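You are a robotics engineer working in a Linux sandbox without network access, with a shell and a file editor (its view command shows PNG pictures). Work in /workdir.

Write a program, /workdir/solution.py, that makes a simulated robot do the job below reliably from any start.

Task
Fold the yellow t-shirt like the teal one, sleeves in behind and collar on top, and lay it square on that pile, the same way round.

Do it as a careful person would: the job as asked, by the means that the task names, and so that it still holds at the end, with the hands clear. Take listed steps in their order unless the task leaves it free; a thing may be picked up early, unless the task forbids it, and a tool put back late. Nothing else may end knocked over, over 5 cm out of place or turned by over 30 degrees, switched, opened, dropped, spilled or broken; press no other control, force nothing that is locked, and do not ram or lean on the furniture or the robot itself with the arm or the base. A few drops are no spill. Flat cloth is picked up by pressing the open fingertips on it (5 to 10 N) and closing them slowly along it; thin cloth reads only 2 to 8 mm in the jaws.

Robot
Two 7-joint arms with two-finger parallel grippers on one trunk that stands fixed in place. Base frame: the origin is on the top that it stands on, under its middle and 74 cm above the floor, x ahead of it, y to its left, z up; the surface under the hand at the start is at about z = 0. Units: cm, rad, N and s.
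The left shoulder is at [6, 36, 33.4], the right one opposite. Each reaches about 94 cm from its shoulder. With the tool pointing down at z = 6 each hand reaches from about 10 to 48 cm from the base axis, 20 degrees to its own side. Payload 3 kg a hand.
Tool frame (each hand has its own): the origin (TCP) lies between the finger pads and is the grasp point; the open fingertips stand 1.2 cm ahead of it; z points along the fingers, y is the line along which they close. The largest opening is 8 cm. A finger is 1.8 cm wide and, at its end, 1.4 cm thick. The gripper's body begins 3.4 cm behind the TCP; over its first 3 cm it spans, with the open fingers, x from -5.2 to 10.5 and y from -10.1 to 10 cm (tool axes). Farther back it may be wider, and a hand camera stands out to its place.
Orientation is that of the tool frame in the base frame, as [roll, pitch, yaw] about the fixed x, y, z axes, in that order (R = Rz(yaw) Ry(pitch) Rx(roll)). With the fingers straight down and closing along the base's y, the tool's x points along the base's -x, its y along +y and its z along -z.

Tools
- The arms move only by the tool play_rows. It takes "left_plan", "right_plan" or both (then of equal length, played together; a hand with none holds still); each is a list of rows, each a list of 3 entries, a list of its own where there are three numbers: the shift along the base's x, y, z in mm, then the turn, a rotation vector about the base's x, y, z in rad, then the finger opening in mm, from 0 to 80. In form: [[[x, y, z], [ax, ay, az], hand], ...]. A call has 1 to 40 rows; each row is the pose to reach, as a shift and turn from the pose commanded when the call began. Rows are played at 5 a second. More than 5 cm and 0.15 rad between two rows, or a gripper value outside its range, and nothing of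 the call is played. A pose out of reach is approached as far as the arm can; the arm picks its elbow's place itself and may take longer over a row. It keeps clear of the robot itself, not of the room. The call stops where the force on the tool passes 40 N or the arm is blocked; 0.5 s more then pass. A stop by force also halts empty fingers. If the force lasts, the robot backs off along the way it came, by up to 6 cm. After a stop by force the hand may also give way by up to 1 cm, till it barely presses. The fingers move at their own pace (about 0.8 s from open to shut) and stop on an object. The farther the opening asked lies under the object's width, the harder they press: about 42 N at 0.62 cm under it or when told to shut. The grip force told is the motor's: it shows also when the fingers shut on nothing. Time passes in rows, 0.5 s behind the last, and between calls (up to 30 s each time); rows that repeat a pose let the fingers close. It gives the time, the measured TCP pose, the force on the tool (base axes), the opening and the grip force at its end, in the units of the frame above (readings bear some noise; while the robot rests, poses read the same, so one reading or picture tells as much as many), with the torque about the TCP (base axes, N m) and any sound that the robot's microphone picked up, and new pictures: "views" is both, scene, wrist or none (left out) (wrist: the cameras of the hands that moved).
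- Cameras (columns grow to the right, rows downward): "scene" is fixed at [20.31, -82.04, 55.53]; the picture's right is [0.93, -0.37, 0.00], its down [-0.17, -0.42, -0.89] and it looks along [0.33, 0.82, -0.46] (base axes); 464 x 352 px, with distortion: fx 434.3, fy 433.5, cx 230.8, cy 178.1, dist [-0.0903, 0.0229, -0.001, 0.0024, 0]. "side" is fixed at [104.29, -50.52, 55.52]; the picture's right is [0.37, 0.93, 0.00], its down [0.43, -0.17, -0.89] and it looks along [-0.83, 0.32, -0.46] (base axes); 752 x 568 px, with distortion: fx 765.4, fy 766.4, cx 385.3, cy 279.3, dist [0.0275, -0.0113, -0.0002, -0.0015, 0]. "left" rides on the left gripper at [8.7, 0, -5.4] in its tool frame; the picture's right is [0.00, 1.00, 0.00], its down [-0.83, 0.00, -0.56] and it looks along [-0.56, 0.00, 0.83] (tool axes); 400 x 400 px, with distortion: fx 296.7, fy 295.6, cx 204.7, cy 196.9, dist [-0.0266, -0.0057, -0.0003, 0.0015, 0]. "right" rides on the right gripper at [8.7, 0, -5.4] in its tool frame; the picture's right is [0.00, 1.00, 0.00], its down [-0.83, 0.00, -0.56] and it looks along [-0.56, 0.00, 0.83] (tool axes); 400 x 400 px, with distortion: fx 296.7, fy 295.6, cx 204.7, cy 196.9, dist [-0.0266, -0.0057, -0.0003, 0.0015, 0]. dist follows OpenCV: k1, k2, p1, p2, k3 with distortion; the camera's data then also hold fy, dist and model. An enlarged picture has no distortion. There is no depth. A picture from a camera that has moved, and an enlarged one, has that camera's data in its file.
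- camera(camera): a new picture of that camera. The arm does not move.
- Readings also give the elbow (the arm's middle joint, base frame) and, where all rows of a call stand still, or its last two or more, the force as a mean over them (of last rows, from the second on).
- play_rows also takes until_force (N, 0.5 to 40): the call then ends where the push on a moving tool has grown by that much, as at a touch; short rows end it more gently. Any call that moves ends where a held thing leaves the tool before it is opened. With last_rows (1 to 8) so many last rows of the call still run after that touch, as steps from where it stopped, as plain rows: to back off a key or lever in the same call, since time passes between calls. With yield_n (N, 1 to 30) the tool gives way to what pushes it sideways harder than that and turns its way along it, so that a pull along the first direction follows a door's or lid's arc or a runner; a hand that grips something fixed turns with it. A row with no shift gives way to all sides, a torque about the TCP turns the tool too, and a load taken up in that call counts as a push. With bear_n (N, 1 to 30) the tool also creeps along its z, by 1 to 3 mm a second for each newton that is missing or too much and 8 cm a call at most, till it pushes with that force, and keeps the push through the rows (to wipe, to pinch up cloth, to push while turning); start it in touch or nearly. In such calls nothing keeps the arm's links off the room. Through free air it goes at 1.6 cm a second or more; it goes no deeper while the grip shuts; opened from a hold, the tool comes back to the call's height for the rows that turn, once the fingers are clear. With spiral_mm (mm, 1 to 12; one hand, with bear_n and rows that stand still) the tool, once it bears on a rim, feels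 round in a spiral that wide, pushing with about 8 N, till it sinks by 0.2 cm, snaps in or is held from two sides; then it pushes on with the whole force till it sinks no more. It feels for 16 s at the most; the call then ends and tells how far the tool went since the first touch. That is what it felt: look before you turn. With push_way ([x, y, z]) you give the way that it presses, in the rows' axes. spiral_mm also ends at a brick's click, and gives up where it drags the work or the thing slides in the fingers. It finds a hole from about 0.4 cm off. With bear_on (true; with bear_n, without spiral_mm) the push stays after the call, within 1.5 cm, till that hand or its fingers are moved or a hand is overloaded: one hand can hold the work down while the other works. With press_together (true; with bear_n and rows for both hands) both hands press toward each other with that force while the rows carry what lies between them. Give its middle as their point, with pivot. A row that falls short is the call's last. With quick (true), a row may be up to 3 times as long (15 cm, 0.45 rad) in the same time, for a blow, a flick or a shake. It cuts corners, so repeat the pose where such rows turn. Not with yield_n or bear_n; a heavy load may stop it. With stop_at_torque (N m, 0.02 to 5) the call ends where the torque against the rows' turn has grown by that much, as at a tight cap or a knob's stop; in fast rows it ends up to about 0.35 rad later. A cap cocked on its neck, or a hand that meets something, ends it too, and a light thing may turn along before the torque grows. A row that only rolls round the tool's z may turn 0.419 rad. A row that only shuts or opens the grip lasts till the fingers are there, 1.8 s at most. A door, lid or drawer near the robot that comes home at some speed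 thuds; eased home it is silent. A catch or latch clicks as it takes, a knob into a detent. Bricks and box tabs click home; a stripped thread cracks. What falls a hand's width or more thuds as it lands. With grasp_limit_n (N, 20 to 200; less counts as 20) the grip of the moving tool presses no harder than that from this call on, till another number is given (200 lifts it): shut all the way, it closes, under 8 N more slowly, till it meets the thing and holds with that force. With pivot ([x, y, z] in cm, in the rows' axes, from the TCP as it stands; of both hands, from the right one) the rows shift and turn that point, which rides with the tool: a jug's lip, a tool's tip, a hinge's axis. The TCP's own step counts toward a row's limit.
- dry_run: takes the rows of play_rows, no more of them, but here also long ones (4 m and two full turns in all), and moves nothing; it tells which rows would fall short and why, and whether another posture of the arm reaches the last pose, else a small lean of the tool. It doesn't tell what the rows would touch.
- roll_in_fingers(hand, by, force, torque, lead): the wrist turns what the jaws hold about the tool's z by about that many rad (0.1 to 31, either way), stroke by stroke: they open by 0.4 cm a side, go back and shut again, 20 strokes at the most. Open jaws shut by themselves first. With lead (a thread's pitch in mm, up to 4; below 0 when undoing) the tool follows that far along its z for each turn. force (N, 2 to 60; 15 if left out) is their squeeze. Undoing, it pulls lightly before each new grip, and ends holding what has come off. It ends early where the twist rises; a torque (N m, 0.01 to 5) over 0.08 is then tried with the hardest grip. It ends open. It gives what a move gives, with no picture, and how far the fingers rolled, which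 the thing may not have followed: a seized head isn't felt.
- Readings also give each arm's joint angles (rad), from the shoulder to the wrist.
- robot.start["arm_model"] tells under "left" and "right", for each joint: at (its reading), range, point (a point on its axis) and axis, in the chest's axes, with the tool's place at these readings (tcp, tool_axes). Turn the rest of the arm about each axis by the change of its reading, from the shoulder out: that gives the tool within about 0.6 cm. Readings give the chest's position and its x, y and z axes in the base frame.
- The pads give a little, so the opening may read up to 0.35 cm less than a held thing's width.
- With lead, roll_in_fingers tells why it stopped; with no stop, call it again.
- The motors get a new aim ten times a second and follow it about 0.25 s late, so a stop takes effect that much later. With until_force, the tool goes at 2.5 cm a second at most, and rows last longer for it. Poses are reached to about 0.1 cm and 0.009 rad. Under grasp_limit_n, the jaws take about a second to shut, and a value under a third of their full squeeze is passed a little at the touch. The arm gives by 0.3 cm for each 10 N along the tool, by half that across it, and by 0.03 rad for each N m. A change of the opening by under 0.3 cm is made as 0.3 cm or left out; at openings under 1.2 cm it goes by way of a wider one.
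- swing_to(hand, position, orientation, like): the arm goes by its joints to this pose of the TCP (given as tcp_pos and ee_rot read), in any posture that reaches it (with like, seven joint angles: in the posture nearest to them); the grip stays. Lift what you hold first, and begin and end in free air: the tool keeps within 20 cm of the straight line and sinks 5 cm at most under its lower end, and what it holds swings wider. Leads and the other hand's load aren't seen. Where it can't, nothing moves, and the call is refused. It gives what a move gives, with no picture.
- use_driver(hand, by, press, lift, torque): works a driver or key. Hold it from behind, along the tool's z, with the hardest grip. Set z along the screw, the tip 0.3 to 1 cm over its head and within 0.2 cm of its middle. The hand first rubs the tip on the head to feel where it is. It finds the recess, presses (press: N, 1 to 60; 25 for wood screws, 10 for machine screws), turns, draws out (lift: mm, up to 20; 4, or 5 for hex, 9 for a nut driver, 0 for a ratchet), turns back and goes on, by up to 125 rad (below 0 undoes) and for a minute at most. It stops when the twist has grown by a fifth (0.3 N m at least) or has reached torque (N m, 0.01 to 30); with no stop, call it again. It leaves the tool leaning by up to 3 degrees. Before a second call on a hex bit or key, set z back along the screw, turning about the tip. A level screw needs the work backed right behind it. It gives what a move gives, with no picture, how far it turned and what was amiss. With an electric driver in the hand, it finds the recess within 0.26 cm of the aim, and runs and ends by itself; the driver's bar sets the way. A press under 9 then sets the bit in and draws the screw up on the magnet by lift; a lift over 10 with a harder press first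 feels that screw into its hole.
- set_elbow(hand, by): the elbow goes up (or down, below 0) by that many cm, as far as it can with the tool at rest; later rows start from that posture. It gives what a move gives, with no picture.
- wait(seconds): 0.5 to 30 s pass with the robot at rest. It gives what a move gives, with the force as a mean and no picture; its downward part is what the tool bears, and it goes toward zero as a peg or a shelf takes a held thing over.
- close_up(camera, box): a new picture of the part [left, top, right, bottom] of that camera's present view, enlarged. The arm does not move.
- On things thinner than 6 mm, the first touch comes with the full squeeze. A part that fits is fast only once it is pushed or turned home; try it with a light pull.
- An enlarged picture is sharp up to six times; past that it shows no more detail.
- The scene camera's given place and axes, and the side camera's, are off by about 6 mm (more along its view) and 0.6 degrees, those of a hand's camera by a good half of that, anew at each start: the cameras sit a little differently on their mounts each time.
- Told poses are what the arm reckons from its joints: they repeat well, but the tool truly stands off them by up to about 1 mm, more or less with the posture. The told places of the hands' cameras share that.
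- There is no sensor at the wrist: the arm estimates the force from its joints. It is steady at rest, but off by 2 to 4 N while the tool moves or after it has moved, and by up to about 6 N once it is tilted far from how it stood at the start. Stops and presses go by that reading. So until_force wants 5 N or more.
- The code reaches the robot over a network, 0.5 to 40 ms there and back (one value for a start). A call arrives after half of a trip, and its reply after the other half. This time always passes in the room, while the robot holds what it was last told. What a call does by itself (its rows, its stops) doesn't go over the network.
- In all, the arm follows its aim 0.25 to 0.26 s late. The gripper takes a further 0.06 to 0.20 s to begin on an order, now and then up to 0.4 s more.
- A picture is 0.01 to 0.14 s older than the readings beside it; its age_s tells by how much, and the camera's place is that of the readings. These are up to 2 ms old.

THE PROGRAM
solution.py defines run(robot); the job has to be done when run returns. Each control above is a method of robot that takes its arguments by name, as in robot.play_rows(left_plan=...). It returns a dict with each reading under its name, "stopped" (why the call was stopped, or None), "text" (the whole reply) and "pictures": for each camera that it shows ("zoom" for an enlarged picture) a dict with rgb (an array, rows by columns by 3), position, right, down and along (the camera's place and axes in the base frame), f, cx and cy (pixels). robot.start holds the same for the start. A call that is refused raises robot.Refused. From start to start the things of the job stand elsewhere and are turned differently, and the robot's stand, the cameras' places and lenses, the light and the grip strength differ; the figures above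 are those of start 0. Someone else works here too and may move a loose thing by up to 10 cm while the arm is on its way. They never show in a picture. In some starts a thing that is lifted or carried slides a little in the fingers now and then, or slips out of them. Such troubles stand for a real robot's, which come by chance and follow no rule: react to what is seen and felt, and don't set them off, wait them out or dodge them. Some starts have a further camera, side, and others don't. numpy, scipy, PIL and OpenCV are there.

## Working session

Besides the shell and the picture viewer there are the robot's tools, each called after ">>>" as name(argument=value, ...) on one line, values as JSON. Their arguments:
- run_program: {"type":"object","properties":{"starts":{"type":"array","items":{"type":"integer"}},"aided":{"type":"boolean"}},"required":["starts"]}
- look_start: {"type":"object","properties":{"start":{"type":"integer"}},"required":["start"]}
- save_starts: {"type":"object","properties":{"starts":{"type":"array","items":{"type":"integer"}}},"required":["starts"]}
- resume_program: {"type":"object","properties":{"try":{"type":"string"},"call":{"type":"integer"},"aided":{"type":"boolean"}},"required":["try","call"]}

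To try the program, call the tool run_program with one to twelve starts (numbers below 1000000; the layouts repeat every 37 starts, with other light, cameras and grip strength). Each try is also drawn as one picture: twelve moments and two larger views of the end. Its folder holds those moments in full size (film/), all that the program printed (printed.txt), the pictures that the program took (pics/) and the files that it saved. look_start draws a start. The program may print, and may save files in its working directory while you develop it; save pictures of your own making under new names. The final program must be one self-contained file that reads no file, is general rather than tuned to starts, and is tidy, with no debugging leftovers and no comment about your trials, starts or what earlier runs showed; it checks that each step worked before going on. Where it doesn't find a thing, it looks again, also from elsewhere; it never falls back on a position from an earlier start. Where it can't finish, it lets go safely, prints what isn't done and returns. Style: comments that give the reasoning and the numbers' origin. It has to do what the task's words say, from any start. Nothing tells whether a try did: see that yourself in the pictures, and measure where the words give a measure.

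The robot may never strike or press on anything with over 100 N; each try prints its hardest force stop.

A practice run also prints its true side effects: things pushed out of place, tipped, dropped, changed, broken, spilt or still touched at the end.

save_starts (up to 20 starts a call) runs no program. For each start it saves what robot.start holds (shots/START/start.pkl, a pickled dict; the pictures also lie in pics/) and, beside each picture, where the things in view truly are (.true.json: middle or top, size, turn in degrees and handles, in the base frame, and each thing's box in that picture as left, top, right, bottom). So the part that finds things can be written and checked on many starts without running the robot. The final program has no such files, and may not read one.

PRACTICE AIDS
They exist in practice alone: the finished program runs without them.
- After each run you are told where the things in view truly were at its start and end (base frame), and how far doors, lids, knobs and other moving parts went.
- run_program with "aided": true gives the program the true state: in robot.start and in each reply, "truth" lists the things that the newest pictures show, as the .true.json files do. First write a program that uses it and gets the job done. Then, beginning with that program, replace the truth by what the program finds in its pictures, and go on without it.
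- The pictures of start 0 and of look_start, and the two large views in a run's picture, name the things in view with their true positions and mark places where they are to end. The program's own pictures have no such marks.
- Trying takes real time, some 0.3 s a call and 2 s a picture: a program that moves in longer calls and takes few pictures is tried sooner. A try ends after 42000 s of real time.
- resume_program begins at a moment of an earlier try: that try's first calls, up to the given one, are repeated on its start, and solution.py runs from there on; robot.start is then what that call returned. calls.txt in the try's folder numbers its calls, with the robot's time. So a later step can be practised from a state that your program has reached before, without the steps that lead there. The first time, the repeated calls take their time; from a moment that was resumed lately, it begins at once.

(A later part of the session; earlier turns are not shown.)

```bash
cd /workdir; cat dev/e_see.py dev/f_moves.py
```

```text
def is_print(rgb, saturation=0.3):
    h, s, v = hsv(rgb)
    return ((h < 20) | (h > 345) | ((h > 74) & (h < 150))) & (s > saturation) & (v > 0.1)


def is_shirt(rgb):
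    return is_yellow(rgb) | is_print(rgb, 0.55)


def unhidden(pic):
    v, u = np.indices(pic['rgb'].shape[:2])
    return ((v - pic['cy']) / pic['f'] < 0.24) | (abs(u - pic['cx']) / pic['f'] < 0.3)


def signed_distance(mask):
    return np.where(mask, ndimage.distance_transform_edt(mask) - 0.5, 0.5 - ndimage.distance_transform_edt(~mask))


class Shape:
    def __init__(self, pics, centre, z, test=is_shirt):
        self.grid = grid = Grid(centre, 45, 0.25)
        self.pics, self.z = pics, z(grid.xy) if callable(z) else np.full((grid.n, grid.n), z)
        depths = []
        for pic in pics:
            vote = grid.sample(pic, np.where(test(pic['rgb']), 1, -1) * unhidden(pic), self.z)
            seen = abs(vote) > 1e-3
            if (vote > 0).any():
                nearest = ndimage.distance_transform_edt(~seen, return_distances=False, return_indices=True)
                blob = ndimage.binary_fill_holes(ndimage.binary_opening(vote[tuple(nearest)] > 0, iterations=2))
                depths.append(np.where(ndimage.binary_closing(seen), signed_distance(blob) * grid.step, np.nan))
        low, high = (how.reduce(depths + [np.full_like(self.z, np.nan)]) for how in (np.fmin, np.fmax))
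        both = np.nan_to_num(low + np.minimum(high - low, 0.8) / 2, nan=-1)
        self.mask = ndimage.binary_fill_holes(largest(ndimage.gaussian_filter(both, 1) > 0))
        self.points = grid.xy[self.mask]
        self.area = len(self.points) * grid.step ** 2
        self.depth = signed_distance(self.mask) * grid.step
        self.printed = ((self.depth > 2) & (sum(grid.sample(p, is_print(p['rgb']), self.z) for p in pics) > 0.5)).sum() * grid.step ** 2
        self.outline = np.zeros((0, 2))
        if self.area:
            ring = max(cv2.findContours(self.mask.astype(np.uint8), cv2.RETR_EXTERNAL, cv2.CHAIN_APPROX_NONE)[0], key=len)
            ring = ndimage.gaussian_filter1d(grid.origin + grid.step * ring[:, 0, ::-1], 1.0, axis=0, mode='wrap')
            self.outline = along_edges(ring if cv2.contourArea(ring.astype(np.float32), True) > 0 else ring[::-1], 0.25)

    def inside(self, xy):
        return self.grid.read(self.depth, np.asarray(xy, float))

    def raised(self, xy):
        return np.concatenate([xy, self.grid.read(self.z, xy)[..., None]], -1)

    def extent(self, frame, axis, ats, way):
        local = frame.local(self.points)
        return np.array([way * (way * local[abs(local[:, 1 - axis] - at) < 0.4, axis]).max(initial=-99) for at in ats])

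    def tip(self, near, way, reach, room, inset=1.15):
        points = self.grid.xy[(self.depth > inset) & (length(self.grid.xy - near) < reach)]
        points = points[room.footing(points) > 1]
        return points[np.argmax(points @ way)] if len(points) else None

    def change(self, pic, spot):
        near = Grid(spot, 7, 0.5)
        rows = np.indices(pic['rgb'].shape[:2])[0]
        vote = near.sample(pic, np.where(is_shirt(pic['rgb']), 1, -1) * ((rows - pic['cy']) / pic['f'] < 0.22), self.raised(near.xy)[..., 2])
        depth = self.inside(near.xy)
        gone, come = (((sign * depth > 1.5) & (sign * vote < -0.5)).mean() for sign in (1, -1))
        LOG('   still', gone, come)
        return max(gone, come / 2)

    def lobes(self, room):
        core = self.depth > min(4.5, 0.8 * self.depth.max())
        beyond, nearest = ndimage.distance_transform_edt(~core, return_indices=True)
        beyond = beyond * self.grid.step * (self.depth > 1.1) * (room.footing(self.grid.xy) > 1.3)
        found = []
        for _ in range(6):
            index = np.unravel_index(beyond.argmax(), beyond.shape)
            spot = self.grid.xy[index]
            found.append((beyond[index], spot, bearing(self.grid.xy[tuple(nearest[:, index[0], index[1]])] - spot)))
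            beyond[length(self.grid.xy - spot) < 6] = 0
        return found

    def corners(self):
        ring, found = self.outline, []
        arm = np.arange(6, 45)
        for i in range(len(ring)):
            lines = []
            for part in (ring[(i + arm) % len(ring)], ring[(i - arm) % len(ring)]):
                middle = part.mean(0)
                spread, axes = np.linalg.eigh(np.cov((part - middle).T))
                lines.append((middle, axes[:, 1] * np.sign(axes[:, 1] @ (middle - ring[i])), np.sqrt(abs(spread[0]))))
            (p, u, rough_u), (q, v, rough_v) = lines
            angle = np.arccos(np.clip(u @ v, -1, 1))
            if not 0.95 < angle < 2.0 or self.inside(ring[i] + 3 * (u + v)) < 1:
                continue
            apex = p + u * np.linalg.solve(np.c_[u, -v], q - p)[0]
            found.append(Corner(rough_u + rough_v + 0.3 * length(apex - ring[i]) + 0.6 * abs(angle - 1.5), apex, (u, v)))
        best = []
        for corner in sorted(found, key=lambda c: c.flaw):
            if all(length(corner.apex - other.apex) > 6 for other in best):
                best.append(corner)
        return best


Corner = collections.namedtuple('Corner', 'flaw apex edges')
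OUTLINE = along_edges(mirrored(HALF_OUTLINE), 0.6)
FLAT_SIDE = OUTLINE[OUTLINE[:, 0] > -5.8]
TOP_EDGE = FLAT_SIDE[(FLAT_SIDE[:, 1] > -8) | (FLAT_SIDE[:, 0] > 19)]
COLLAR = OUTLINE[(abs(OUTLINE[:, 0]) < 8.3) & (OUTLINE[:, 1] > -5)]
NECKLINE = along_edges(np.array([(-2, -6.8), (0, -7.2), (2, -6.8), (3.7, -5.7), (5, -4)]), 0.3)


def misfit(misses):
    return float(np.sqrt(np.mean(np.minimum(np.square(misses), 1.44))))


def fit(shape, points, frame):
    def misses(p):
        depth = shape.inside(Frame(p[:2], p[2] / 20, frame.sign)(points))
        return depth - np.clip(np.median(depth), -0.7, 0.7)
    found = optimize.least_squares(misses, [*frame.origin, 20 * frame.angle], loss='cauchy', f_scale=0.6, max_nfev=40)
    return misfit(found.fun), Frame(found.x[:2], found.x[2] / 20, frame.sign)


def find_folded(shape):
    middle, _, degrees = cv2.minAreaRect(shape.outline.astype(np.float32))
    return sorted((fit(shape, PILE_OUTLINE, Frame(middle, np.radians(degrees + 90 * k))) for k in range(4)), key=lambda f: f[0])


def find_pile(pics, near):
    shape = Shape(pics, near, PILE_TOP - 0.4, is_teal)
    return find_folded(shape)[0] if shape.area > 300 else (np.inf, None)


def find_tops(shape):
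    ring, found = shape.outline, []
    cuff, collar = HALF_OUTLINE[7], HALF_OUTLINE[3]
    for sign in (1, -1):
        other = np.roll(ring, -93 * sign, 0)
        angles = np.pi / 2 + bearing(other - ring) - bearing((collar - cuff) * [sign, 1])
        frames = [Frame(p - Frame((0, 0), a, sign)((cuff + collar) / 2), a, sign) for p, a in zip((ring + other)[::2] / 2, angles[::2])]
        rough = np.minimum(abs(shape.inside([f(TOP_EDGE) for f in frames])), 2.5).mean(1)
        minima = np.flatnonzero(rough == ndimage.minimum_filter1d(rough, 11, mode='wrap'))
        for i in minima[np.argsort(rough[minima])[:3]]:
            flaw, frame = fit(shape, TOP_EDGE, frames[i])
            collar_flaw, own = fit(shape, COLLAR, frame)
            if flaw < 0.37:
                found.append((flaw, frame))
            elif flaw < 0.56 and collar_flaw < 0.23 and length(own.origin - frame.origin) < 2:
                found.append((flaw, own))
    return sorted(found, key=lambda f: f[0])


def neckline_contrast(shape, frame):
    normal = direction(np.gradient(NECKLINE, axis=0)) @ [[0, 1], [-1, 0]]
    shifts = patch(np.arange(-1.2, 1.3, 0.2), np.arange(-1, 1.1, 0.2))[:, None]
    best = 0
    for pic in shape.pics:
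        light = np.log(cv2.GaussianBlur(pic['rgb'].astype(np.float32).sum(-1), (0, 0), 0.6) + 1)
        outer, seam, inner = (cv2.remap(light, *project(pic, shape.raised(frame(NECKLINE + shifts + d * normal))), cv2.INTER_LINEAR) for d in (-0.55, 0, 0.55))
        dark = ndimage.uniform_filter1d(np.minimum(outer, inner) - seam, 5, axis=1)
        best = max(best, np.percentile(dark, 30, axis=1).max())
    return best


def face_up(shape, frame):
    return shape.printed > 1.5 or neckline_contrast(shape, frame) > 0.025


def hem_frame(corner, across, along):
    sign = np.sign(wrap(bearing(across) - bearing(along)))
    turned = Frame((0, 0), bearing(along + unit(bearing(across) - sign * np.pi / 2)), sign)
    return Frame(corner.apex - turned(HALF_OUTLINE[10]), turned.angle, sign)


def find_flat_sides(shape, corners):
    for corner in corners:
        for across, along in itertools.permutations(corner.edges):
            hem = hem_frame(corner, across, along)
            fits = [fit(shape, COLLAR, Frame(hem([x, 0]), hem.angle, hem.sign)) for x in (-3, 0, 3)]
            for flaw, collar in sorted(fits, key=lambda f: f[0]):
                x, y = hem.local(collar.origin)
                LOG('   flat?', corner.apex, flaw, x, y, wrap(collar.angle - hem.angle)) if abs(x) < 8 and abs(y) < 8 else None
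                if flaw < 0.3 and -4 < x < 2.5 and abs(y) < 3 and abs(wrap(collar.angle - hem.angle)) < 0.3:
                    yield flaw + 0.1 * abs(x), collar, hem
                    break


def squared(shape, heading):
    middle, _, degrees = cv2.minAreaRect(shape.outline.astype(np.float32))
    frame = Frame(middle, min(np.radians(degrees + 90 * np.arange(4)), key=lambda a: abs(wrap(a - heading))))
    reach = np.ptp(frame.local(shape.outline)[:, 1]) / 2
    ys = np.linspace(2.5 - reach, reach - 5, 10)
    slope, shift = np.polyfit(ys, (shape.extent(frame, 0, ys, 1) + shape.extent(frame, 0, ys, -1)) / 2, 1)
    return Frame(frame([shift, 0]), frame.angle - np.arctan(slope))


def measure_packet(shape, heading):
    frame = squared(shape, heading)
    local = frame.local(shape.outline)
    size = np.ptp(local, axis=0)
    frame = Frame(frame([0, local[:, 1].min() + size[1] / 2]), frame.angle)
    LOG('packet size', size, 'sides', *(shape.extent(frame, 0, np.linspace(-8, 7, 6), way).round(1) for way in (1, -1)), 'ends', *(shape.extent(frame, 1, np.arange(-7.5, 8, 2.5), way).round(1) for way in (1, -1)))
    return frame, size


def untidiness(shape, pile):
    both = Shape(shape.pics, pile.origin, PILE_TOP + 0.5, lambda rgb: is_teal(rgb) | is_shirt(rgb))
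    own, whole = (np.percentile(pile.local(s.outline), (2, 98), axis=0) for s in (shape, both))
    off = max(abs(own - [-PILE_HALF, PILE_HALF]).max(), abs(whole - own).max())
    size = abs(own[1] - own[0] - 2 * PILE_HALF).max()
    sides = np.array([way * shape.extent(pile, 0, np.linspace(own[0, 1] + 1, own[1, 1] - 1, 30), way) for way in (1, -1)])
    jut = (sides.max(1) - np.median(sides, 1)).max()
    LOG('LANDED own', own, 'whole', whole, 'off', off, 'size', own[1] - own[0], 'jut', jut)
    return max(off / 2.5, size / 2.5, jut / 1.5)


Pinch = collections.namedtuple('Pinch', 'opening thickness least further')
AT_SEAM = Pinch(30, 0, 0.14, 0.8)
AT_TIP = Pinch(28, 0.2, 0.14, 0.8)
AT_CORNER = Pinch(30, 0, 0.22, 0.6)
AT_OPEN_HEM = Pinch(42, 0, 0.32, 1.3)
AT_STRIP = Pinch(40, 0.15, 0.26, 0.3)
AT_PACKET = Pinch(50, 0.5, 0.55, 0.2) if OPEN_END else Pinch(38, 0.5, 0.4, 0.3)


class Setback(Exception):
    pass


class NoWay(Setback):
    pass


class Lost(Exception):
    pass


def at_speed(stops, speed):
    return [dict(stop, speed=speed) for stop in stops]


def spaced(stop, more):
    return {h: shifted(stop[h], more / 2 * direction((stop[h] - stop[OTHER[h]])[:2])) for h in HANDS}


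class Worker:
    def __init__(self, robot):
        self.arms = Arms(robot)
        self.holding = set()
        self.room = self.plan = None
        self.failed_plans = []
        self.gains = dict.fromkeys(HANDS, np.ones(3))
        self.empty_pinches = self.alarms = 0
        self.dice = np.random.default_rng(0)

    def move(self, *stops, **options):
        if not self.arms.move(*stops, **options):
            self.failed_plans += [self.plan] if self.plan and 'left the' not in str(self.arms.reading['stopped']) else []
            raise Setback(self.arms.reading['stopped'] or 'an arm fell short')
        self.check_hold()

    def check_hold(self):
        if any(self.arms.width(h) < 0.08 for h in self.holding):
            raise Setback('the cloth slipped out of the fingers')

    def swing(self, goal):
        todo = list(goal)
        for _ in range(2):
            todo = [h for h in todo if not self.arms.swing(h, goal[h])]
        if todo and len(goal) == 2:
            first, second = todo[0], OTHER[todo[0]]
            if any(self.arms.swing(second, p) for p in PARKED[second]):
                todo = [h for h in (first, second) if not self.arms.swing(h, goal[h])]
        return todo

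    def picture(self, hand):
        return balanced(self.arms.picture(hand), self.gains[hand])

    def look(self, target):
        for ahead, apart in ((15, 27), (22, 32), (12, 38)):
            if not self.swing({h: camera_pose(np.array([0.5 * target[0] + ahead, 0.6 * target[1] + apart * SIDE[h], 56]), target) for h in HANDS}):
                break
        return [self.picture(h) for h in HANDS]

    def watch(self, hand, target, height):
        offsets = np.vstack([[0, 0], *(r * unit(np.arange(6) * np.pi / 3) for r in (11, 22))])
        eyes = np.array([(*(target + offset), height) for offset in offsets for _ in range(5)])
        poses = np.array([camera_pose(eye, target, middle_yaw(hand, target) + 0.9 * (k % 5 - 2)) for k, eye in enumerate(eyes)])
        spheres, cost = self.room.arm_cost(hand, poses)
        theirs = links(OTHER[hand], self.arms.now(OTHER[hand]))[0]
        seen = np.c_[target + np.vstack([[0, 0], 13 * unit(np.arange(6) * np.pi / 3)]), np.zeros(7)]
        sight = np.linspace(eyes[:, None], seen, 8).transpose(1, 0, 2, 3).reshape(len(eyes), -1, 1, 3)
        cost += worry(gaps(spheres, theirs) - 2) + 0.5 * worry((length(sight - theirs) - RADII).min((1, 2)) / 2)
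        cost += 0.015 * length(eyes[:, :2] - target) + 0.03 * abs(poses[:, 3] - self.arms.now(hand)[3])
        if not any(self.arms.swing(hand, p) for p in poses[np.argsort(cost)[:8]]):
            raise NoWay('no way to a place to look from')
        return [self.picture(hand)]

    def first_clash(self, room, stops):
        steps, ends = self.arms.steps(stops)
        poses = {h: np.array([step.get(h, self.arms.now(h)) for step in steps]) for h in HANDS}
        meet = gaps(*(links(h, poses[h])[0] for h in HANDS), first=11) < 0
        for hands, bad in [(HANDS, meet)] + [([h], room.headroom(poses[h]) < 0) for h in steps[0]]:
            if bad[2:].any():
                LOG('   clash', hands, 'stop', int(np.searchsorted(ends, 2 + bad[2:].argmax())))
                return hands, int(np.searchsorted(ends, 2 + bad[2:].argmax()))
        return None

    def ready_poses(self, plan, variety):
        offsets = np.vstack([[0, 0], *(r * unit(np.arange(6) * np.pi / 3) for r in (4, 8))])
        poses, spheres, costs = {}, {}, {}
        for h, first in plan.stops[0].items():
            above = [shifted(backed(first, up), offset) for up in (17, 24) for offset in offsets]
            poses[h] = np.array([self.arms.now(h)] if h in self.holding else above if h in plan.pinching else [first])
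            spheres[h], cost = self.room.arm_cost(h, poses[h])
            costs[h] = (cost + worry(links(h, poses[h])[1] - 23) + worry(length(poses[h][:, :2]) - 16)
                        + 0.03 * length(poses[h][:, :3] - first[:3]) + variety * self.dice.random(len(cost)))
        total = costs['left'][:, None] + costs['right'] + worry((gaps(spheres['left'][:, None], spheres['right']) - 3) / 2)
        return {h: poses[h][k] for h, k in zip(HANDS, np.unravel_index(total.argmin(), total.shape)) if h not in self.holding}

    def approach(self, plans):
        for failed, plan, hand in itertools.product(self.failed_plans[-3:], plans, HANDS):
            plan.shun(hand, [stop[hand] for stop in failed.stops], itertools.repeat(0.3))
        swings = 0
        for attempt in range(60):
            plan = self.plan = min(plans, key=lambda p: p.cost)
            ready, miss = self.ready_poses(plan, 0.15 * swings), None
            if attempt % 12 == 11 or any(length((self.arms.now(h) - p)[:3]) > 13 or abs((self.arms.now(h) - p)[3]) > 1.1 for h, p in ready.items()):
                swings += 1
                if swings > 8:
                    break
                refused = self.swing(ready)
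                miss = refused and (refused, 0)
            stops = [{h: stop[h] for h in plan.moving} for stop in plan.stops]
            hover = {h: backed(p, 9, 55) if h in plan.pinching else p for h, p in stops[0].items()}
            miss = miss or self.first_clash(plan.room, [hover, *stops]) or self.arms.first_miss([hover, *stops])
            if not miss:
                LOG('plan cost', plan.cost, 'extra', plan.extra, 'tries', attempt, 'swings', swings)
                return plan, hover, stops
            for hand, other_plan in itertools.product(miss[0], plans):
                other_plan.shun(hand, [plan.stops[max(miss[1] - back, 0)][hand] for back in (1, 2)], (0.8, 0.25))
        raise NoWay('the arms have no way for the next step')

    def pinch(self, poses, pinches):
        low = {h: changed(p, p[2] + 0.12 + pinches[h].thickness + 0.5 * length(p[4:6]), pinches[h].opening) for h, p in poses.items()}
        shut = {h: changed(p, grip=0) for h, p in low.items()}
        self.move({h: backed(p, 2.0) for h, p in low.items()}, dict(low, speed=6))
        self.arms.move(low, low, shut, shut, bear_n=8, push_way=[0, 0, -1])

    def take(self, shape, plans):
        if not plans:
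            raise NoWay('no place to take the cloth to')
        plan, hover, stops = self.approach(plans)
        if plan.pinching:
            self.move(hover, views='wrist')
            change = max(shape.change(balanced(self.arms.reading['pictures'][h], self.gains[h]), stops[0][h][:2]) for h in plan.pinching)
            self.alarms = self.alarms + 1 if change > 0.15 * (1 + self.alarms) else 0
            if self.alarms:
                raise Setback('the shirt has been moved')
            self.pinch({h: stops[0][h] for h in plan.pinching}, plan.pinching)
            for _ in range(2):
                thin = {h: pinch for h, pinch in plan.pinching.items() if self.arms.width(h) < pinch.least}
                if thin:
                    LOG('REPINCH', list(thin), [self.arms.width(h) for h in thin])
                    self.move({h: backed(self.arms.now(h), 0.8) for h in thin}, {h: backed(self.arms.now(h), 2.5, thin[h].opening) for h in thin})
                    for stop, h in itertools.product(stops if len(plan.moving) == 2 else [], thin):
                        stop[h] = shifted(stop[h], thin[h].further * direction((stop[OTHER[h]] - stop[h])[:2]))
                    self.pinch({h: stops[0][h] for h in thin}, thin)
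            self.holding |= set(plan.pinching)
            self.empty_pinches = self.empty_pinches + 1 if any(self.arms.width(h) < 0.14 for h in plan.pinching) else 0
            if self.empty_pinches:
                raise Setback('a pinch caught nothing')
        return stops[1:], plan.note

    def lifted(self):
        return {h: shifted(self.arms.now(h), (0, 0, 1.2)) for h in self.holding}

    def release(self, hands, wipe=(0, 0)):
        self.holding -= set(hands)
        if hands:
            opened = {h: changed(self.arms.now(h), grip=20 if any(wipe) else 32) for h in hands}
            wiped = {h: changed(shifted(p, wipe), grip=32) for h, p in opened.items()}
            self.arms.move(opened)
            self.arms.move(*[dict(wiped, speed=8)] * any(wipe), {h: backed(p, 4) for h, p in wiped.items()}, {h: backed(p, 12, 80) for h, p in wiped.items()})

    def carry_and_lay(self, stops, feel=0.0, speeds=(23, 22, 11), wipe=(0, 0)):
        if feel:
            self.move(self.lifted(), *at_speed(stops[:4], speeds[0]))
            self.arms.move(dict(spaced(stops[4], feel), speed=2.5), until_force=6)
            self.check_hold()
            lacking = length((stops[4]['left'] - stops[4]['right'])[:2]) + feel - length((self.arms.now('left') - self.arms.now('right'))[:2])
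            LOG('stretch lacking', lacking)
            stops = [spaced(stop, -max(lacking, 0)) for stop in stops]
        else:
            self.move(self.lifted(), *at_speed([*stops[:3], stops[4]], speeds[0]))
        LOG.shot(self.arms, 'HANG', 'scene')
        self.move(*at_speed(stops[5:-1], speeds[1]), *at_speed(stops[-1:], speeds[2]))
        self.release(HANDS, wipe)

    def see_pile(self, pics, near):
        flaw, pile = find_pile(pics, near.origin)
        LOG('   pile', flaw, pile and (near.local(pile.origin).round(1).tolist(), round(np.degrees(wrap(pile.angle - near.angle)), 1)))
        if flaw < 0.45:
            self.room.pile = Frame(pile.origin, near.angle + wrap(4 * (pile.angle - near.angle)) / 4)
        return flaw < 0.45

    def watch_pile(self, target):
        hand = min(HANDS, key=lambda h: length(target - BASE[h]))
        self.swing({OTHER[hand]: PARKED[OTHER[hand]][0]})
        return self.watch(hand, target, 46)

    def push_pile(self, goal, loaded):
        plan, hover, stops = self.approach(push_plans(self.room, goal, loaded))
        hand, = hover
        beside, touch, *_, end = (stop[hand] for stop in stops)
        LOG('PUSH', hand, self.room.pile.local(goal.origin), 'lean', length(touch[4:6]), 'yaw', wrap(touch[3] - goal.angle), 'at', self.room.pile.local(touch[:2]))
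        self.move(hover, {hand: backed(beside, 4)}, {hand: beside, 'speed': 8}, {hand: touch, 'speed': 6})
        self.arms.move({hand: end, 'speed': 9})
        now = self.arms.now(hand)
        self.room.pile = Frame(goal.origin + (now - end)[:2], goal.angle)
        clear = shifted(now, 0.6 * (beside - touch)[:2])
        self.move({hand: clear}, {hand: backed(clear, 12, 80)})

    def move_bare_pile(self, goal):
        for _ in range(3):
            before = self.room.pile.origin
            if length(before - goal.origin) < 3.5:
                return
            self.push_pile(goal, loaded=False)
            expected = self.room.pile
            self.see_pile(self.watch_pile(expected.origin), expected) or self.see_pile(self.look((before + expected.origin) / 2), expected)
            LOG.truth(LOG.last, 'PUSHED')
```

```bash
cd /workdir; cat dev/g_job.py dev/x16.py
```

```text
LAST_FRESH_START = 900
Option = collections.namedtuple('Option', 'grips pinches tracks site cost')


class Job(Worker):
    def __init__(self, robot):
        super().__init__(robot)
        self.stage, self.centre, self.heading, self.berth = 'open', None, 0.0, None
        self.home = self.waiting = self.seat = None
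        self.lays, self.tried = [], collections.Counter()
        self.shakes, self.landings = [], 0

    def survey(self):
        for x, y, z in ((33, 24, 72), (24, 36, 70), (42, 24, 64)):
            self.swing({h: camera_pose(np.array([x, y * SIDE[h], z]), [x + 7, y * SIDE[h]]) for h in HANDS})
            pics = [self.picture(h) for h in HANDS]
            LOG.truth(LOG.last, 'SURVEY')
            if not self.room:
                for k, h in enumerate(HANDS):
                    gains = colour_gains(pics[k], np.pad(patch(range(16), SIDE[h] * np.arange(9, 23)), ((0, 0), (0, 1))))
                    pics[k], self.gains[h] = balanced(pics[k], gains), gains * self.gains[h]
                LOG('gains', *self.gains.values())
                flaw, pile = min((find_pile([pic], (35, 28 * SIDE[h])) for h, pic in zip(HANDS, pics)), key=lambda f: f[0])
                if flaw > 0.6:
                    continue
                self.room, self.home, self.waiting = Room(*find_table(pics), pile), pile, pile
                LOG('room', flaw, self.room.edges, pile.origin, round(np.degrees(pile.angle)))
            shape = max((Shape(pics, (35, y), self.cloth_height) for y in (-20, 25)), key=lambda s: s.area)
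            if shape.area > 100:
                self.centre = shape.points.mean(0)
                return shape
        raise Lost('the yellow shirt was not found' if self.room else 'the pile was not found')

    def make_room(self, shape):
        rated = []
        for room in waiting_rooms(self.room):
            if room is self.room or shape.inside(way_of(self.home, room.pile)).max() < 0:
                room.docks = find_docks(room, self.home)
                cost = sum(least_cost(room, kind) for kind in ('side', 'hem', 'shoulders'))
                LOG('waiting', self.home.local(room.pile.origin), cost)
                rated.append((cost + 0.5 * (room is not self.room), room))
                if cost < 7.5:
                    break
        self.room = min(rated, key=lambda r: r[0])[1]
        self.waiting, self.room.pile = self.room.pile, self.home
        self.move_bare_pile(self.waiting)

    def cloth_height(self, xy):
        return self.room.height(xy) + dict(strip=1.0, packet=1.7, landed=1.5, home=1.5).get(self.stage, 0.5)

    def see_shirt(self):
        for _ in range(2):
            pics = (self.watch_pile if self.stage in ('landed', 'home') else self.look)(self.centre)
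            LOG.truth(LOG.last, 'LOOK ' + self.stage)
            if self.stage not in ('landed', 'home'):
                self.see_pile(pics, self.room.pile)
            shape = Shape(pics, self.centre, self.cloth_height)
            if shape.area < 100:
                return self.survey()
            before, self.centre = self.centre, shape.points.mean(0)
            if length(self.centre - before) < 15:
                break
        LOG('area', round(shape.area), 'print', shape.printed)
        return shape

    def inset(self, usual):
        return usual + 0.4 * min(self.empty_pinches, 3)

    def carry_plan(self, grips, pinches, tracks, cost, note, twist_cost):
        tracks = carried(grips, tracks)
        cost += 0.3 * worry(self.room.off_robot(swept({h: track[1:5] for h, track in tracks.items()})).min())
        cost += 0.003 * length(tracks['left'][4] - tracks['left'][1])
        return Plan(self.room, facing(tracks), pinches, cost, note, twist_cost=twist_cost)

    def lay_plans(self, options):
        options = [o for o in options if direction(o.grips['left'] - o.grips['right'])[1] > -0.75
                   and min(self.room.footing(o.grips[h][:2]) for h in o.pinches) > 0.7]
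        options.sort(key=lambda o: o.site.total + o.cost + min(reach_cost(o.grips) / 2, 5))
        return [self.carry_plan(grips, pinches, {h: self.room.over_pile(site.frame(track)) for h, track in tracks.items()}, site.cost + cost, site, 0.4)
                for grips, pinches, tracks, site, cost in options[:30]]

    def shake_out(self, shape, spot, heading, part):
        plans = []
        for holder in self.holding or HANDS:
            sleeve_hand = OTHER[holder] if part == 'hem' else holder
            later = least_cost(self.room, 'wide', [sleeve_hand])
            for site in sites(self.room, 'cone', holder)[:6]:
                high, low = site.frame(site.lay.tracks[holder][:2])
                middle = [middle_yaw(holder, xy) for xy in (spot, high)]
                h0, h1 = middle + wrap(np.array([heading, site.frame.angle + np.pi]) - middle)
                track = [(*spot, h0), (*(spot + 0.15 * (high - spot))[:2], max(24, spot[2]), h0), (*(spot + high)[:2] / 2, 50, (h0 + h1) / 2),
                         (*high[:2], 55, h1), (*low, h1)]
                plans.append(Plan(self.room, {holder: track}, {} if self.holding else {holder: AT_TIP}, site.cost + 0.5 * later, (site.frame, sleeve_hand),
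                                  (0,) if self.holding else TWISTS[:5] + (np.pi,)))
        stops, (frame, sleeve_hand) = self.take(shape, plans)
        self.stage, self.centre = 'open', frame([0, 15])
        self.shakes = [part] if self.lays else self.shakes + [part]
        self.lays, self.tried = [], collections.Counter(held=part == 'held')
        self.move(self.lifted(), *stops)

        holder, = self.holding
        held = self.arms.now(holder)[:3]
        shape = Shape(self.watch(OTHER[holder], frame([0, 6]), 40), frame([0, 6]), self.cloth_height)
        LOG.truth(LOG.last, 'WATCH cone')
        points = shape.grid.xy[shape.depth > self.inset(1.0)]
        points = points[(length(points - frame([0, 4])) < 20) & (self.room.footing(points) > 1)]
        if not len(points):
            self.put_down()
            raise Setback('the trailing tip is out of reach')
        grips = {holder: held, OTHER[holder]: self.room.spot(points[length(points - held[:2]).argmax()])}
        stops, site = self.take(shape, self.lay_plans(Option(grips, {OTHER[holder]: AT_SEAM}, site.lay.tracks, site, 0) for site in sites(self.room, 'wide', sleeve_hand)))
        LOG('WIDE', site.frame.origin, round(np.degrees(site.frame.angle)), site.frame.sign, 'sleeve hand', sleeve_hand, 'laycost', site.lay.cost)
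        self.centre = site.frame([0, -15])
        self.carry_and_lay(stops, feel=2.0)

    def shoulder_grip(self, shape, top, x):
        return self.room.spot(top([x, np.clip(shape.extent(top, 1, [x], 1)[0], -5.5, -1) - self.inset(1.3)]))

    def lay_on_side(self, shape, tops, corners):
        options = []
        for flaw, collar, hem in find_flat_sides(shape, corners) if shape.area > 1150 and shape.printed > 15 else ():
            grips = self.shoulder_grip(shape, collar, SHOULDER[0]), self.room.spot(hem([HEM_FOLD[0], -43 + self.inset(1.4)]))
            chord = length((grips[0] - grips[1])[:2])
            LOG('  side', collar.sign, 'flaw', flaw, 'chord', chord, 'inside', shape.inside(grips[0][:2]))
            if shape.inside(grips[0][:2]) > 0.8 and (flaw < 0.33 and abs(chord - CHORD) < 1.3 or 'hem' in self.lays):
                flaw += 0.25 * all(top.sign != collar.sign for _, top in tops)
                options += [Option(pair(hand, *grips), {hand: AT_SEAM, OTHER[hand]: AT_OPEN_HEM}, pair(hand, *side_tracks(site.lay.drag, chord + STRETCH)), site, 2 * flaw)
                            for hand in HANDS for site in sites(self.room, 'side', hand) if site.frame.sign != collar.sign]
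        stops, site = self.take(shape, self.lay_plans(options))
        self.berth, self.centre, self.stage = site.frame, site.frame([-3, -20]), 'side'
        self.lays.append('side')
        LOG('SIDE berth', site.frame([0, -21.5]), round(np.degrees(site.frame.angle)), site.frame.sign, 'drag', site.lay.drag, 'last True')
        self.carry_and_lay(stops)

    def end_options(self, kind, grips, span, up):
        for hand, flips in itertools.product(HANDS, (False, True)):
            for site in sites(self.room, kind, hand):
                yield Option(pair(hand, *grips[::-1 if flips else 1]), dict.fromkeys(HANDS, AT_CORNER if kind == 'hem' else AT_SEAM),
                             pair(hand, *end_tracks(kind, (span + STRETCH) / 2, site.lay.drag)), site, 3 * (up == flips))

    def lay_by_end(self, shape, kind, options, feel):
        stops, site = self.take(shape, self.lay_plans(options))
        self.centre = site.frame([0, -21])
        self.lays.append(kind)
        LOG('END LAY', kind, self.centre, round(np.degrees(site.frame.angle)), 'drag', site.lay.drag)
        self.carry_and_lay(stops, feel)

    def lay_by_hem(self, shape, tops, corners):
        options, up = [], shape.printed > 15
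        for a, b in itertools.permutations(corners, 2) if self.lays[-1:] != ['hem'] or not up else ():
            frame = Frame(b.apex, bearing(a.apex - b.apex) + np.pi / 2)
            if 27.5 < length(a.apex - b.apex) < 35 and all(frame.axes[1] @ sum(c.edges) > 0.7 and abs(c.edges @ frame.axes[0]).max() > 0.92 for c in (a, b)):
                grips = [self.room.spot(c.apex + self.inset(1.3) * sum(c.edges)) for c in (a, b)]
                options += self.end_options('hem', grips, 2 * (HALF_OUTLINE[10, 0] - self.inset(1.3)), up)
        self.lay_by_end(shape, 'hem', options, 0.8)

    def lay_by_shoulders(self, shape, tops, corners):
        options = []
        for _, top in tops[:1] if self.lays[-1:] != ['shoulders'] else ():
            top = Frame(top.origin, top.angle)
            xs = np.arange(11, 7, -0.5)
            seam = np.interp(xs, *HALF_OUTLINE[:8].T)
            flat = [xs[(shape.inside(top(np.c_[way * (xs + 1), seam - 1.8])) > 0.3) & (shape.extent(top, 1, way * xs, 1) < seam + 2.5)] * way for way in (1, -1)]
            LOG('  shoulders', [x[:1] for x in flat], 'up', face_up(shape, top))
            if all(len(x) for x in flat):
                grips = [self.shoulder_grip(shape, top, x[0]) for x in flat]
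                options += self.end_options('shoulders', grips, length((grips[0] - grips[1])[:2]), face_up(shape, top))
        self.lay_by_end(shape, 'shoulders', options, 0)

    def open_out(self, shape):
        tops = find_tops(shape)
        corners = [c for c in shape.corners() if c.flaw < 0.8 and shape.area > 480 and all(length(c.apex - top(CUFF)) > 11 for _, top in tops)]
        LOG('tops', [(round(f, 2), t.sign) for f, t in tops], 'corners', [(round(float(c.flaw), 2), c.apex.round(1).tolist()) for c in shape.corners()[:4]])
        for lay in (self.lay_on_side, self.lay_by_hem, self.lay_by_shoulders) if len(self.lays) < 4 and 'side' not in self.lays else ():
            attempt = lay.__name__, len(self.lays)
            if self.tried[attempt] < 3:
                self.tried[attempt] += 1
                try:
                    return lay(shape, tops, corners)
                except NoWay as why:
                    LOG('NoWay', lay.__name__, why)
        lobes = shape.lobes(self.room)
        if not self.shakes:
            lobes = sorted((lobe for lobe in lobes[1:] if lobe[0] > 0.8 * lobes[1][0]), key=lambda lobe: length(lobe[1] - lobes[0][1])) + lobes
        grips = [(top(CUFF), bearing(top([0, -25]) - top(CUFF)), 'cuff') for flaw, top in tops if flaw < 0.37]
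        grips += [(c.apex + self.inset(1.3) * sum(c.edges), bearing(sum(c.edges)), 'hem') for c in corners]
        grips += [(spot + self.inset(0) * unit(heading), heading, f'lobe {k}') for k, (_, spot, heading) in enumerate(lobes)]
        grips = [grip for grip in grips if self.room.footing(grip[0]) > 1.2]
        grips.sort(key=lambda grip: self.shakes[1:][-3:].count(grip[2]))
        skip = self.tried['shake'] // 2 % max(len(grips), 1)
        self.tried['shake'] += 1
        for spot, heading, part in (grips[skip:] + grips[:skip])[:4]:
            try:
                LOG('CONE', spot, part, part == 'hem')
                return self.shake_out(shape, self.room.spot(spot), heading, part)
            except NoWay:
                if self.holding:
                    raise
        raise Setback('no part of the shirt is in reach')

    def fold(self, shape, tracks, pinch, stage, wipe=(0, 0)):
        stops, _ = self.take(shape, [Plan(self.room, facing(pair(hand, *tracks)), dict.fromkeys(HANDS, pinch), twist_cost=0.3) for hand in HANDS])
        self.stage = stage
        self.move(self.lifted(), *at_speed(stops, 15))
        self.release(HANDS, wipe)

    def fold_far_side(self, shape):
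        far = [top for flaw, top in find_tops(shape) if top.sign != self.berth.sign and flaw < 0.45]
        if not far or face_up(shape, far[0]):
            return False
        flaw, frame = fit(shape, FLAT_SIDE, far[0])
        ys = np.arange(-39, -5, 3)
        near = -shape.extent(frame, 0, ys, -1) - fold_line(ys)
        bottom = shape.extent(frame, 1, np.arange(-5, 14, 3), -1) + 43.3
        side = shape.extent(frame, 0, ys[:7], 1) - 16.5
        cuff = shape.tip(far[0](CUFF), frame.axes[0] + 0.25 * frame.axes[1], 3.5, self.room, self.inset(0.9))
        hem = shape.tip(frame(HEM_CORNER), frame.axes[0] - frame.axes[1], 6, self.room, self.inset(1.0))
        worst = abs(np.r_[near, bottom, side]).max()
        LOG('half-laid flaw', flaw, 'worst', worst, 'near', near.round(1), 'bottom', bottom.round(1), 'far', side.round(1))
        if cuff is None or hem is None or worst > 2.0:
            return False
        tracks = []
        for spot, excess, line, end_z in ((cuff, near[-4:].mean(), FOLDS[1], 3.5), (hem, near[:4].mean(), FOLDS[0], 3.0)):
            (x, y), z = frame.local(spot), self.room.spot(spot)[2]
            tracks.append(frame(arc((x, y), (2 * (line + 0.5 - 0.5 * excess) - x - 0.5 * (z - 1.5), y), z, end_z)))
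        self.centre, self.heading = frame([0, -21]), frame.angle
        self.fold(shape, tracks, AT_SEAM, 'strip')
        return True

    def fold_in_half(self, shape):
        frame = squared(shape, self.heading)
        frame = Frame(frame([0, shape.extent(frame, 1, [0], 1)[0] + 1.3]), frame.angle)
        flaw, collar = fit(shape, COLLAR, frame)
        ys = np.arange(-40, -5, 3)
        edges = np.array([way * shape.extent(frame, 0, ys, way) for way in (1, -1)])
        bottom = shape.extent(frame, 1, (1, -1) * (edges[:, 0] - 1.8), -1)
        LOG('strip collar', flaw, frame.local(collar.origin), wrap(collar.angle - frame.angle), 'edges', edges.round(1), 'bottom', bottom)
        if flaw > 0.4 or abs(frame.local(collar.origin)[0]) > 2 or abs(edges - fold_line(ys)).max() > 2.5 or abs(bottom + 43).max() > 4:
            return False
        tracks = []
        for way, edge, y in zip((1, -1), edges[:, 0], bottom + self.inset(1.1)):
            track = arc((way * (edge - self.inset(0.8)), y), (way * (edges[:, 0].mean() - 0.8), -50.3 - y), 1.5, 4.2)
            tracks.append(frame(track + np.outer([0, 1, 1, 1, 0.6], [way * SPREAD, 0, 0])))
        self.centre = frame([0, -11])
        self.fold(shape, tracks, AT_STRIP, 'packet', 3.5 * frame.axes[1])
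        return True

    def packet_grips(self, shape, frame, size):
        if OPEN_END:
            ys = shape.extent(frame, 1, [PACKET_GRIP[0], -PACKET_GRIP[0]], 1) - self.inset(1.6)
            ys = np.full(2, ys.mean())
        else:
            ys = np.full(2, shape.extent(frame, 1, [-6, 6], -1).mean() + self.inset(1.3))
        xs = np.array([shape.extent(frame, 0, [y - np.sign(y)], way)[0] - way * self.inset(1.0) for way, y in zip((1, -1), ys)])
        grips = pair(corner_hand(self.room), *(self.room.spot(frame(grip)) for grip in zip(xs, ys)))
        return grips, -xs - np.sign(xs) * SPREAD / 2, size[1] / 2 + abs(ys[0]) - 2 * OPEN_END

    def transfer(self, shape):
        frame, size = measure_packet(shape, self.heading)
        if abs(size - [2 * FOLDS[1], 21]).max() > 3.5 or shape.printed > 1.5 or self.room.off_pile(frame.origin) < 5:
            return False
        grips, xs, hang = self.packet_grips(shape, frame, size)
        dock = best_dock(self.room, shape.outline, grips, 9)[1]
        if self.tried['docking'] < 2 and dock is not self.room.pile:
            self.tried['docking'] += 1
            self.move_bare_pile(dock)
            return True
        stops, _ = self.take(shape, [self.carry_plan(grips, dict.fromkeys(HANDS, AT_PACKET), landing(self.room, xs, hang), 0, None, 0.5)])
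        LOG('TRANSFER open end', OPEN_END)
        self.stage, self.centre = 'landed', self.room.pile.origin
        self.landings += 1
        self.carry_and_lay(stops, speeds=(17, 14, 10), wipe=3 * OPEN_END * self.room.pile.axes[1])
        return True

    def check_landing(self, shape):
        pile = self.room.pile
        if untidiness(shape, pile) > min(0.8 + 0.1 * self.landings, 1) or not face_up(shape, Frame(pile([0, PILE_HALF[1]]), pile.angle)):
            return False
        packet = measure_packet(shape, pile.angle)[0]
        self.stage, self.seat = 'home', Frame(packet.local(pile.origin), pile.angle - packet.angle)
        return self.bring_home(shape)

    def bring_home(self, shape):
        packet = measure_packet(shape, self.room.pile.angle)[0]
        self.room.pile = Frame(packet(self.seat.origin), packet.angle + self.seat.angle)
        LOG('HOME', self.home.local(self.room.pile.origin), np.degrees(wrap(self.room.pile.angle - self.home.angle)), untidiness(shape, self.room.pile))
        if length(self.room.pile.origin - self.home.origin) < 2.5:
            self.stage = 'done'
        else:
            self.push_pile(self.home, loaded=True)
            self.centre = self.room.pile.origin
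        return True

    def late(self):
        return self.arms.reading['time_s'] > LAST_FRESH_START

    def put_down(self):
        for hand in list(self.holding):
            now = self.arms.now(hand)
            self.arms.move({hand: np.r_[self.centre, PILE_TOP + 4, now[3:]]})
        self.release(list(self.holding))

    def recover(self):
        self.holding = {h for h in self.holding if self.arms.width(h) > 0.08}
        aloft = [h for h in self.holding if self.arms.now(h)[2] > 16 or self.room.inside_edge(self.arms.now(h)[:2]) < 0]
        keeper = max(aloft, key=lambda h: self.room.free(self.arms.now(h)[:2]), default=None)
        self.release([h for h in HANDS if h != keeper and (self.arms.grip[h] < 50 or self.arms.now(h)[2] < 12)])
        if keeper and not self.late() and not self.tried['held']:
            self.tried['held'] += 1
            now = self.arms.now(keeper)
            self.shake_out(None, now[:3], now[3], 'held')
        self.put_down()

    def step(self, shape):
        steps = dict(side=[self.fold_far_side], strip=[self.fold_in_half, self.fold_far_side], packet=[self.transfer, self.fold_in_half],
                     landed=[self.check_landing, self.transfer], home=[self.bring_home], open=[])
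        self.tried[self.stage, len(self.lays)] += 1
        if self.tried[self.stage, len(self.lays)] < 7 and any(step(shape) for step in steps[self.stage]):
            return
        if self.stage == 'home':
            raise Lost('the pile could not be pushed back to its place')
        if self.late() and (self.stage != 'open' or not self.lays):
            raise Lost('the shirt is not folded neatly on the pile, and there is no time to begin again')
        self.stage = 'open'
        if length(self.room.pile.origin - self.waiting.origin) > 9 and self.tried['clearing'] < 2:
            self.tried['clearing'] += 1
            return self.push_pile(self.waiting, loaded=True)
        self.open_out(shape)

    def work(self):
        shape = self.survey()
        while self.stage != 'done':
            if self.arms.reading['time_s'] > LAST_FRESH_START + 300:
                raise Lost('time ran out before the shirt lay folded on the pile')
            try:
                if shape is None:
                    self.recover()
                elif not self.room.docks:
                    self.make_room(shape)
                    if self.waiting is self.home:
                        continue
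                else:
                    self.step(shape)
                shape = self.stage == 'done' or self.see_shirt()
            except Setback as why:
                LOG('SETBACK', why)
                shape = None

    def give_up(self):
        self.recover() if self.room else None
        for _ in range(3):
            if self.room and length(self.room.pile.origin - self.home.origin) > 3:
                try:
                    self.push_pile(self.home, loaded=True)
                except Setback:
                    self.recover()

    def run(self):
        try:
            self.work()
            LOG('END done')
        except Lost as why:
            print('Not done:', why)
            LOG('END lost', why)
            self.tried['held'] += 1
            self.give_up()


class Done(Exception):
    pass


class Test(Job):
    def see_shirt(self):
        shape = Job.see_shirt(self)
        if time.time() - LOG.t0 > CAP - dict(open=1500, side=900, strip=600, packet=300).get(self.stage, -600):
            raise Done
        return shape

    def close_ups(self):
        for camera in ('scene', 'side'):
            try:
                pic = self.arms.robot.camera(camera=camera)['pictures'][camera]
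                u, v = project(pic, np.append(self.room.pile.origin, 4.0))
                r = pic['f'] * 19 / length(np.append(self.room.pile.origin, 4.0) - pic['position'])
                rows, cols = pic['rgb'].shape[:2]
                self.arms.robot.close_up(camera=camera, box=[int(max(u - r, 0)), int(max(v - 0.75 * r, 0)), int(min(u + r, cols)), int(min(v + 0.75 * r, rows))])
            except Exception as e:
                LOG('no', camera, str(e)[:50])

    def check_landing(self, shape):
        self.close_ups()
        return Job.check_landing(self, shape)


def run(robot):
    global CAP
    CAP = 125 * 60
    try:
        Test(robot).run()
    except Done:
        LOG('END capped')
    except Exception:
        import traceback
        LOG('FAILED', traceback.format_exc()[-900:])
```

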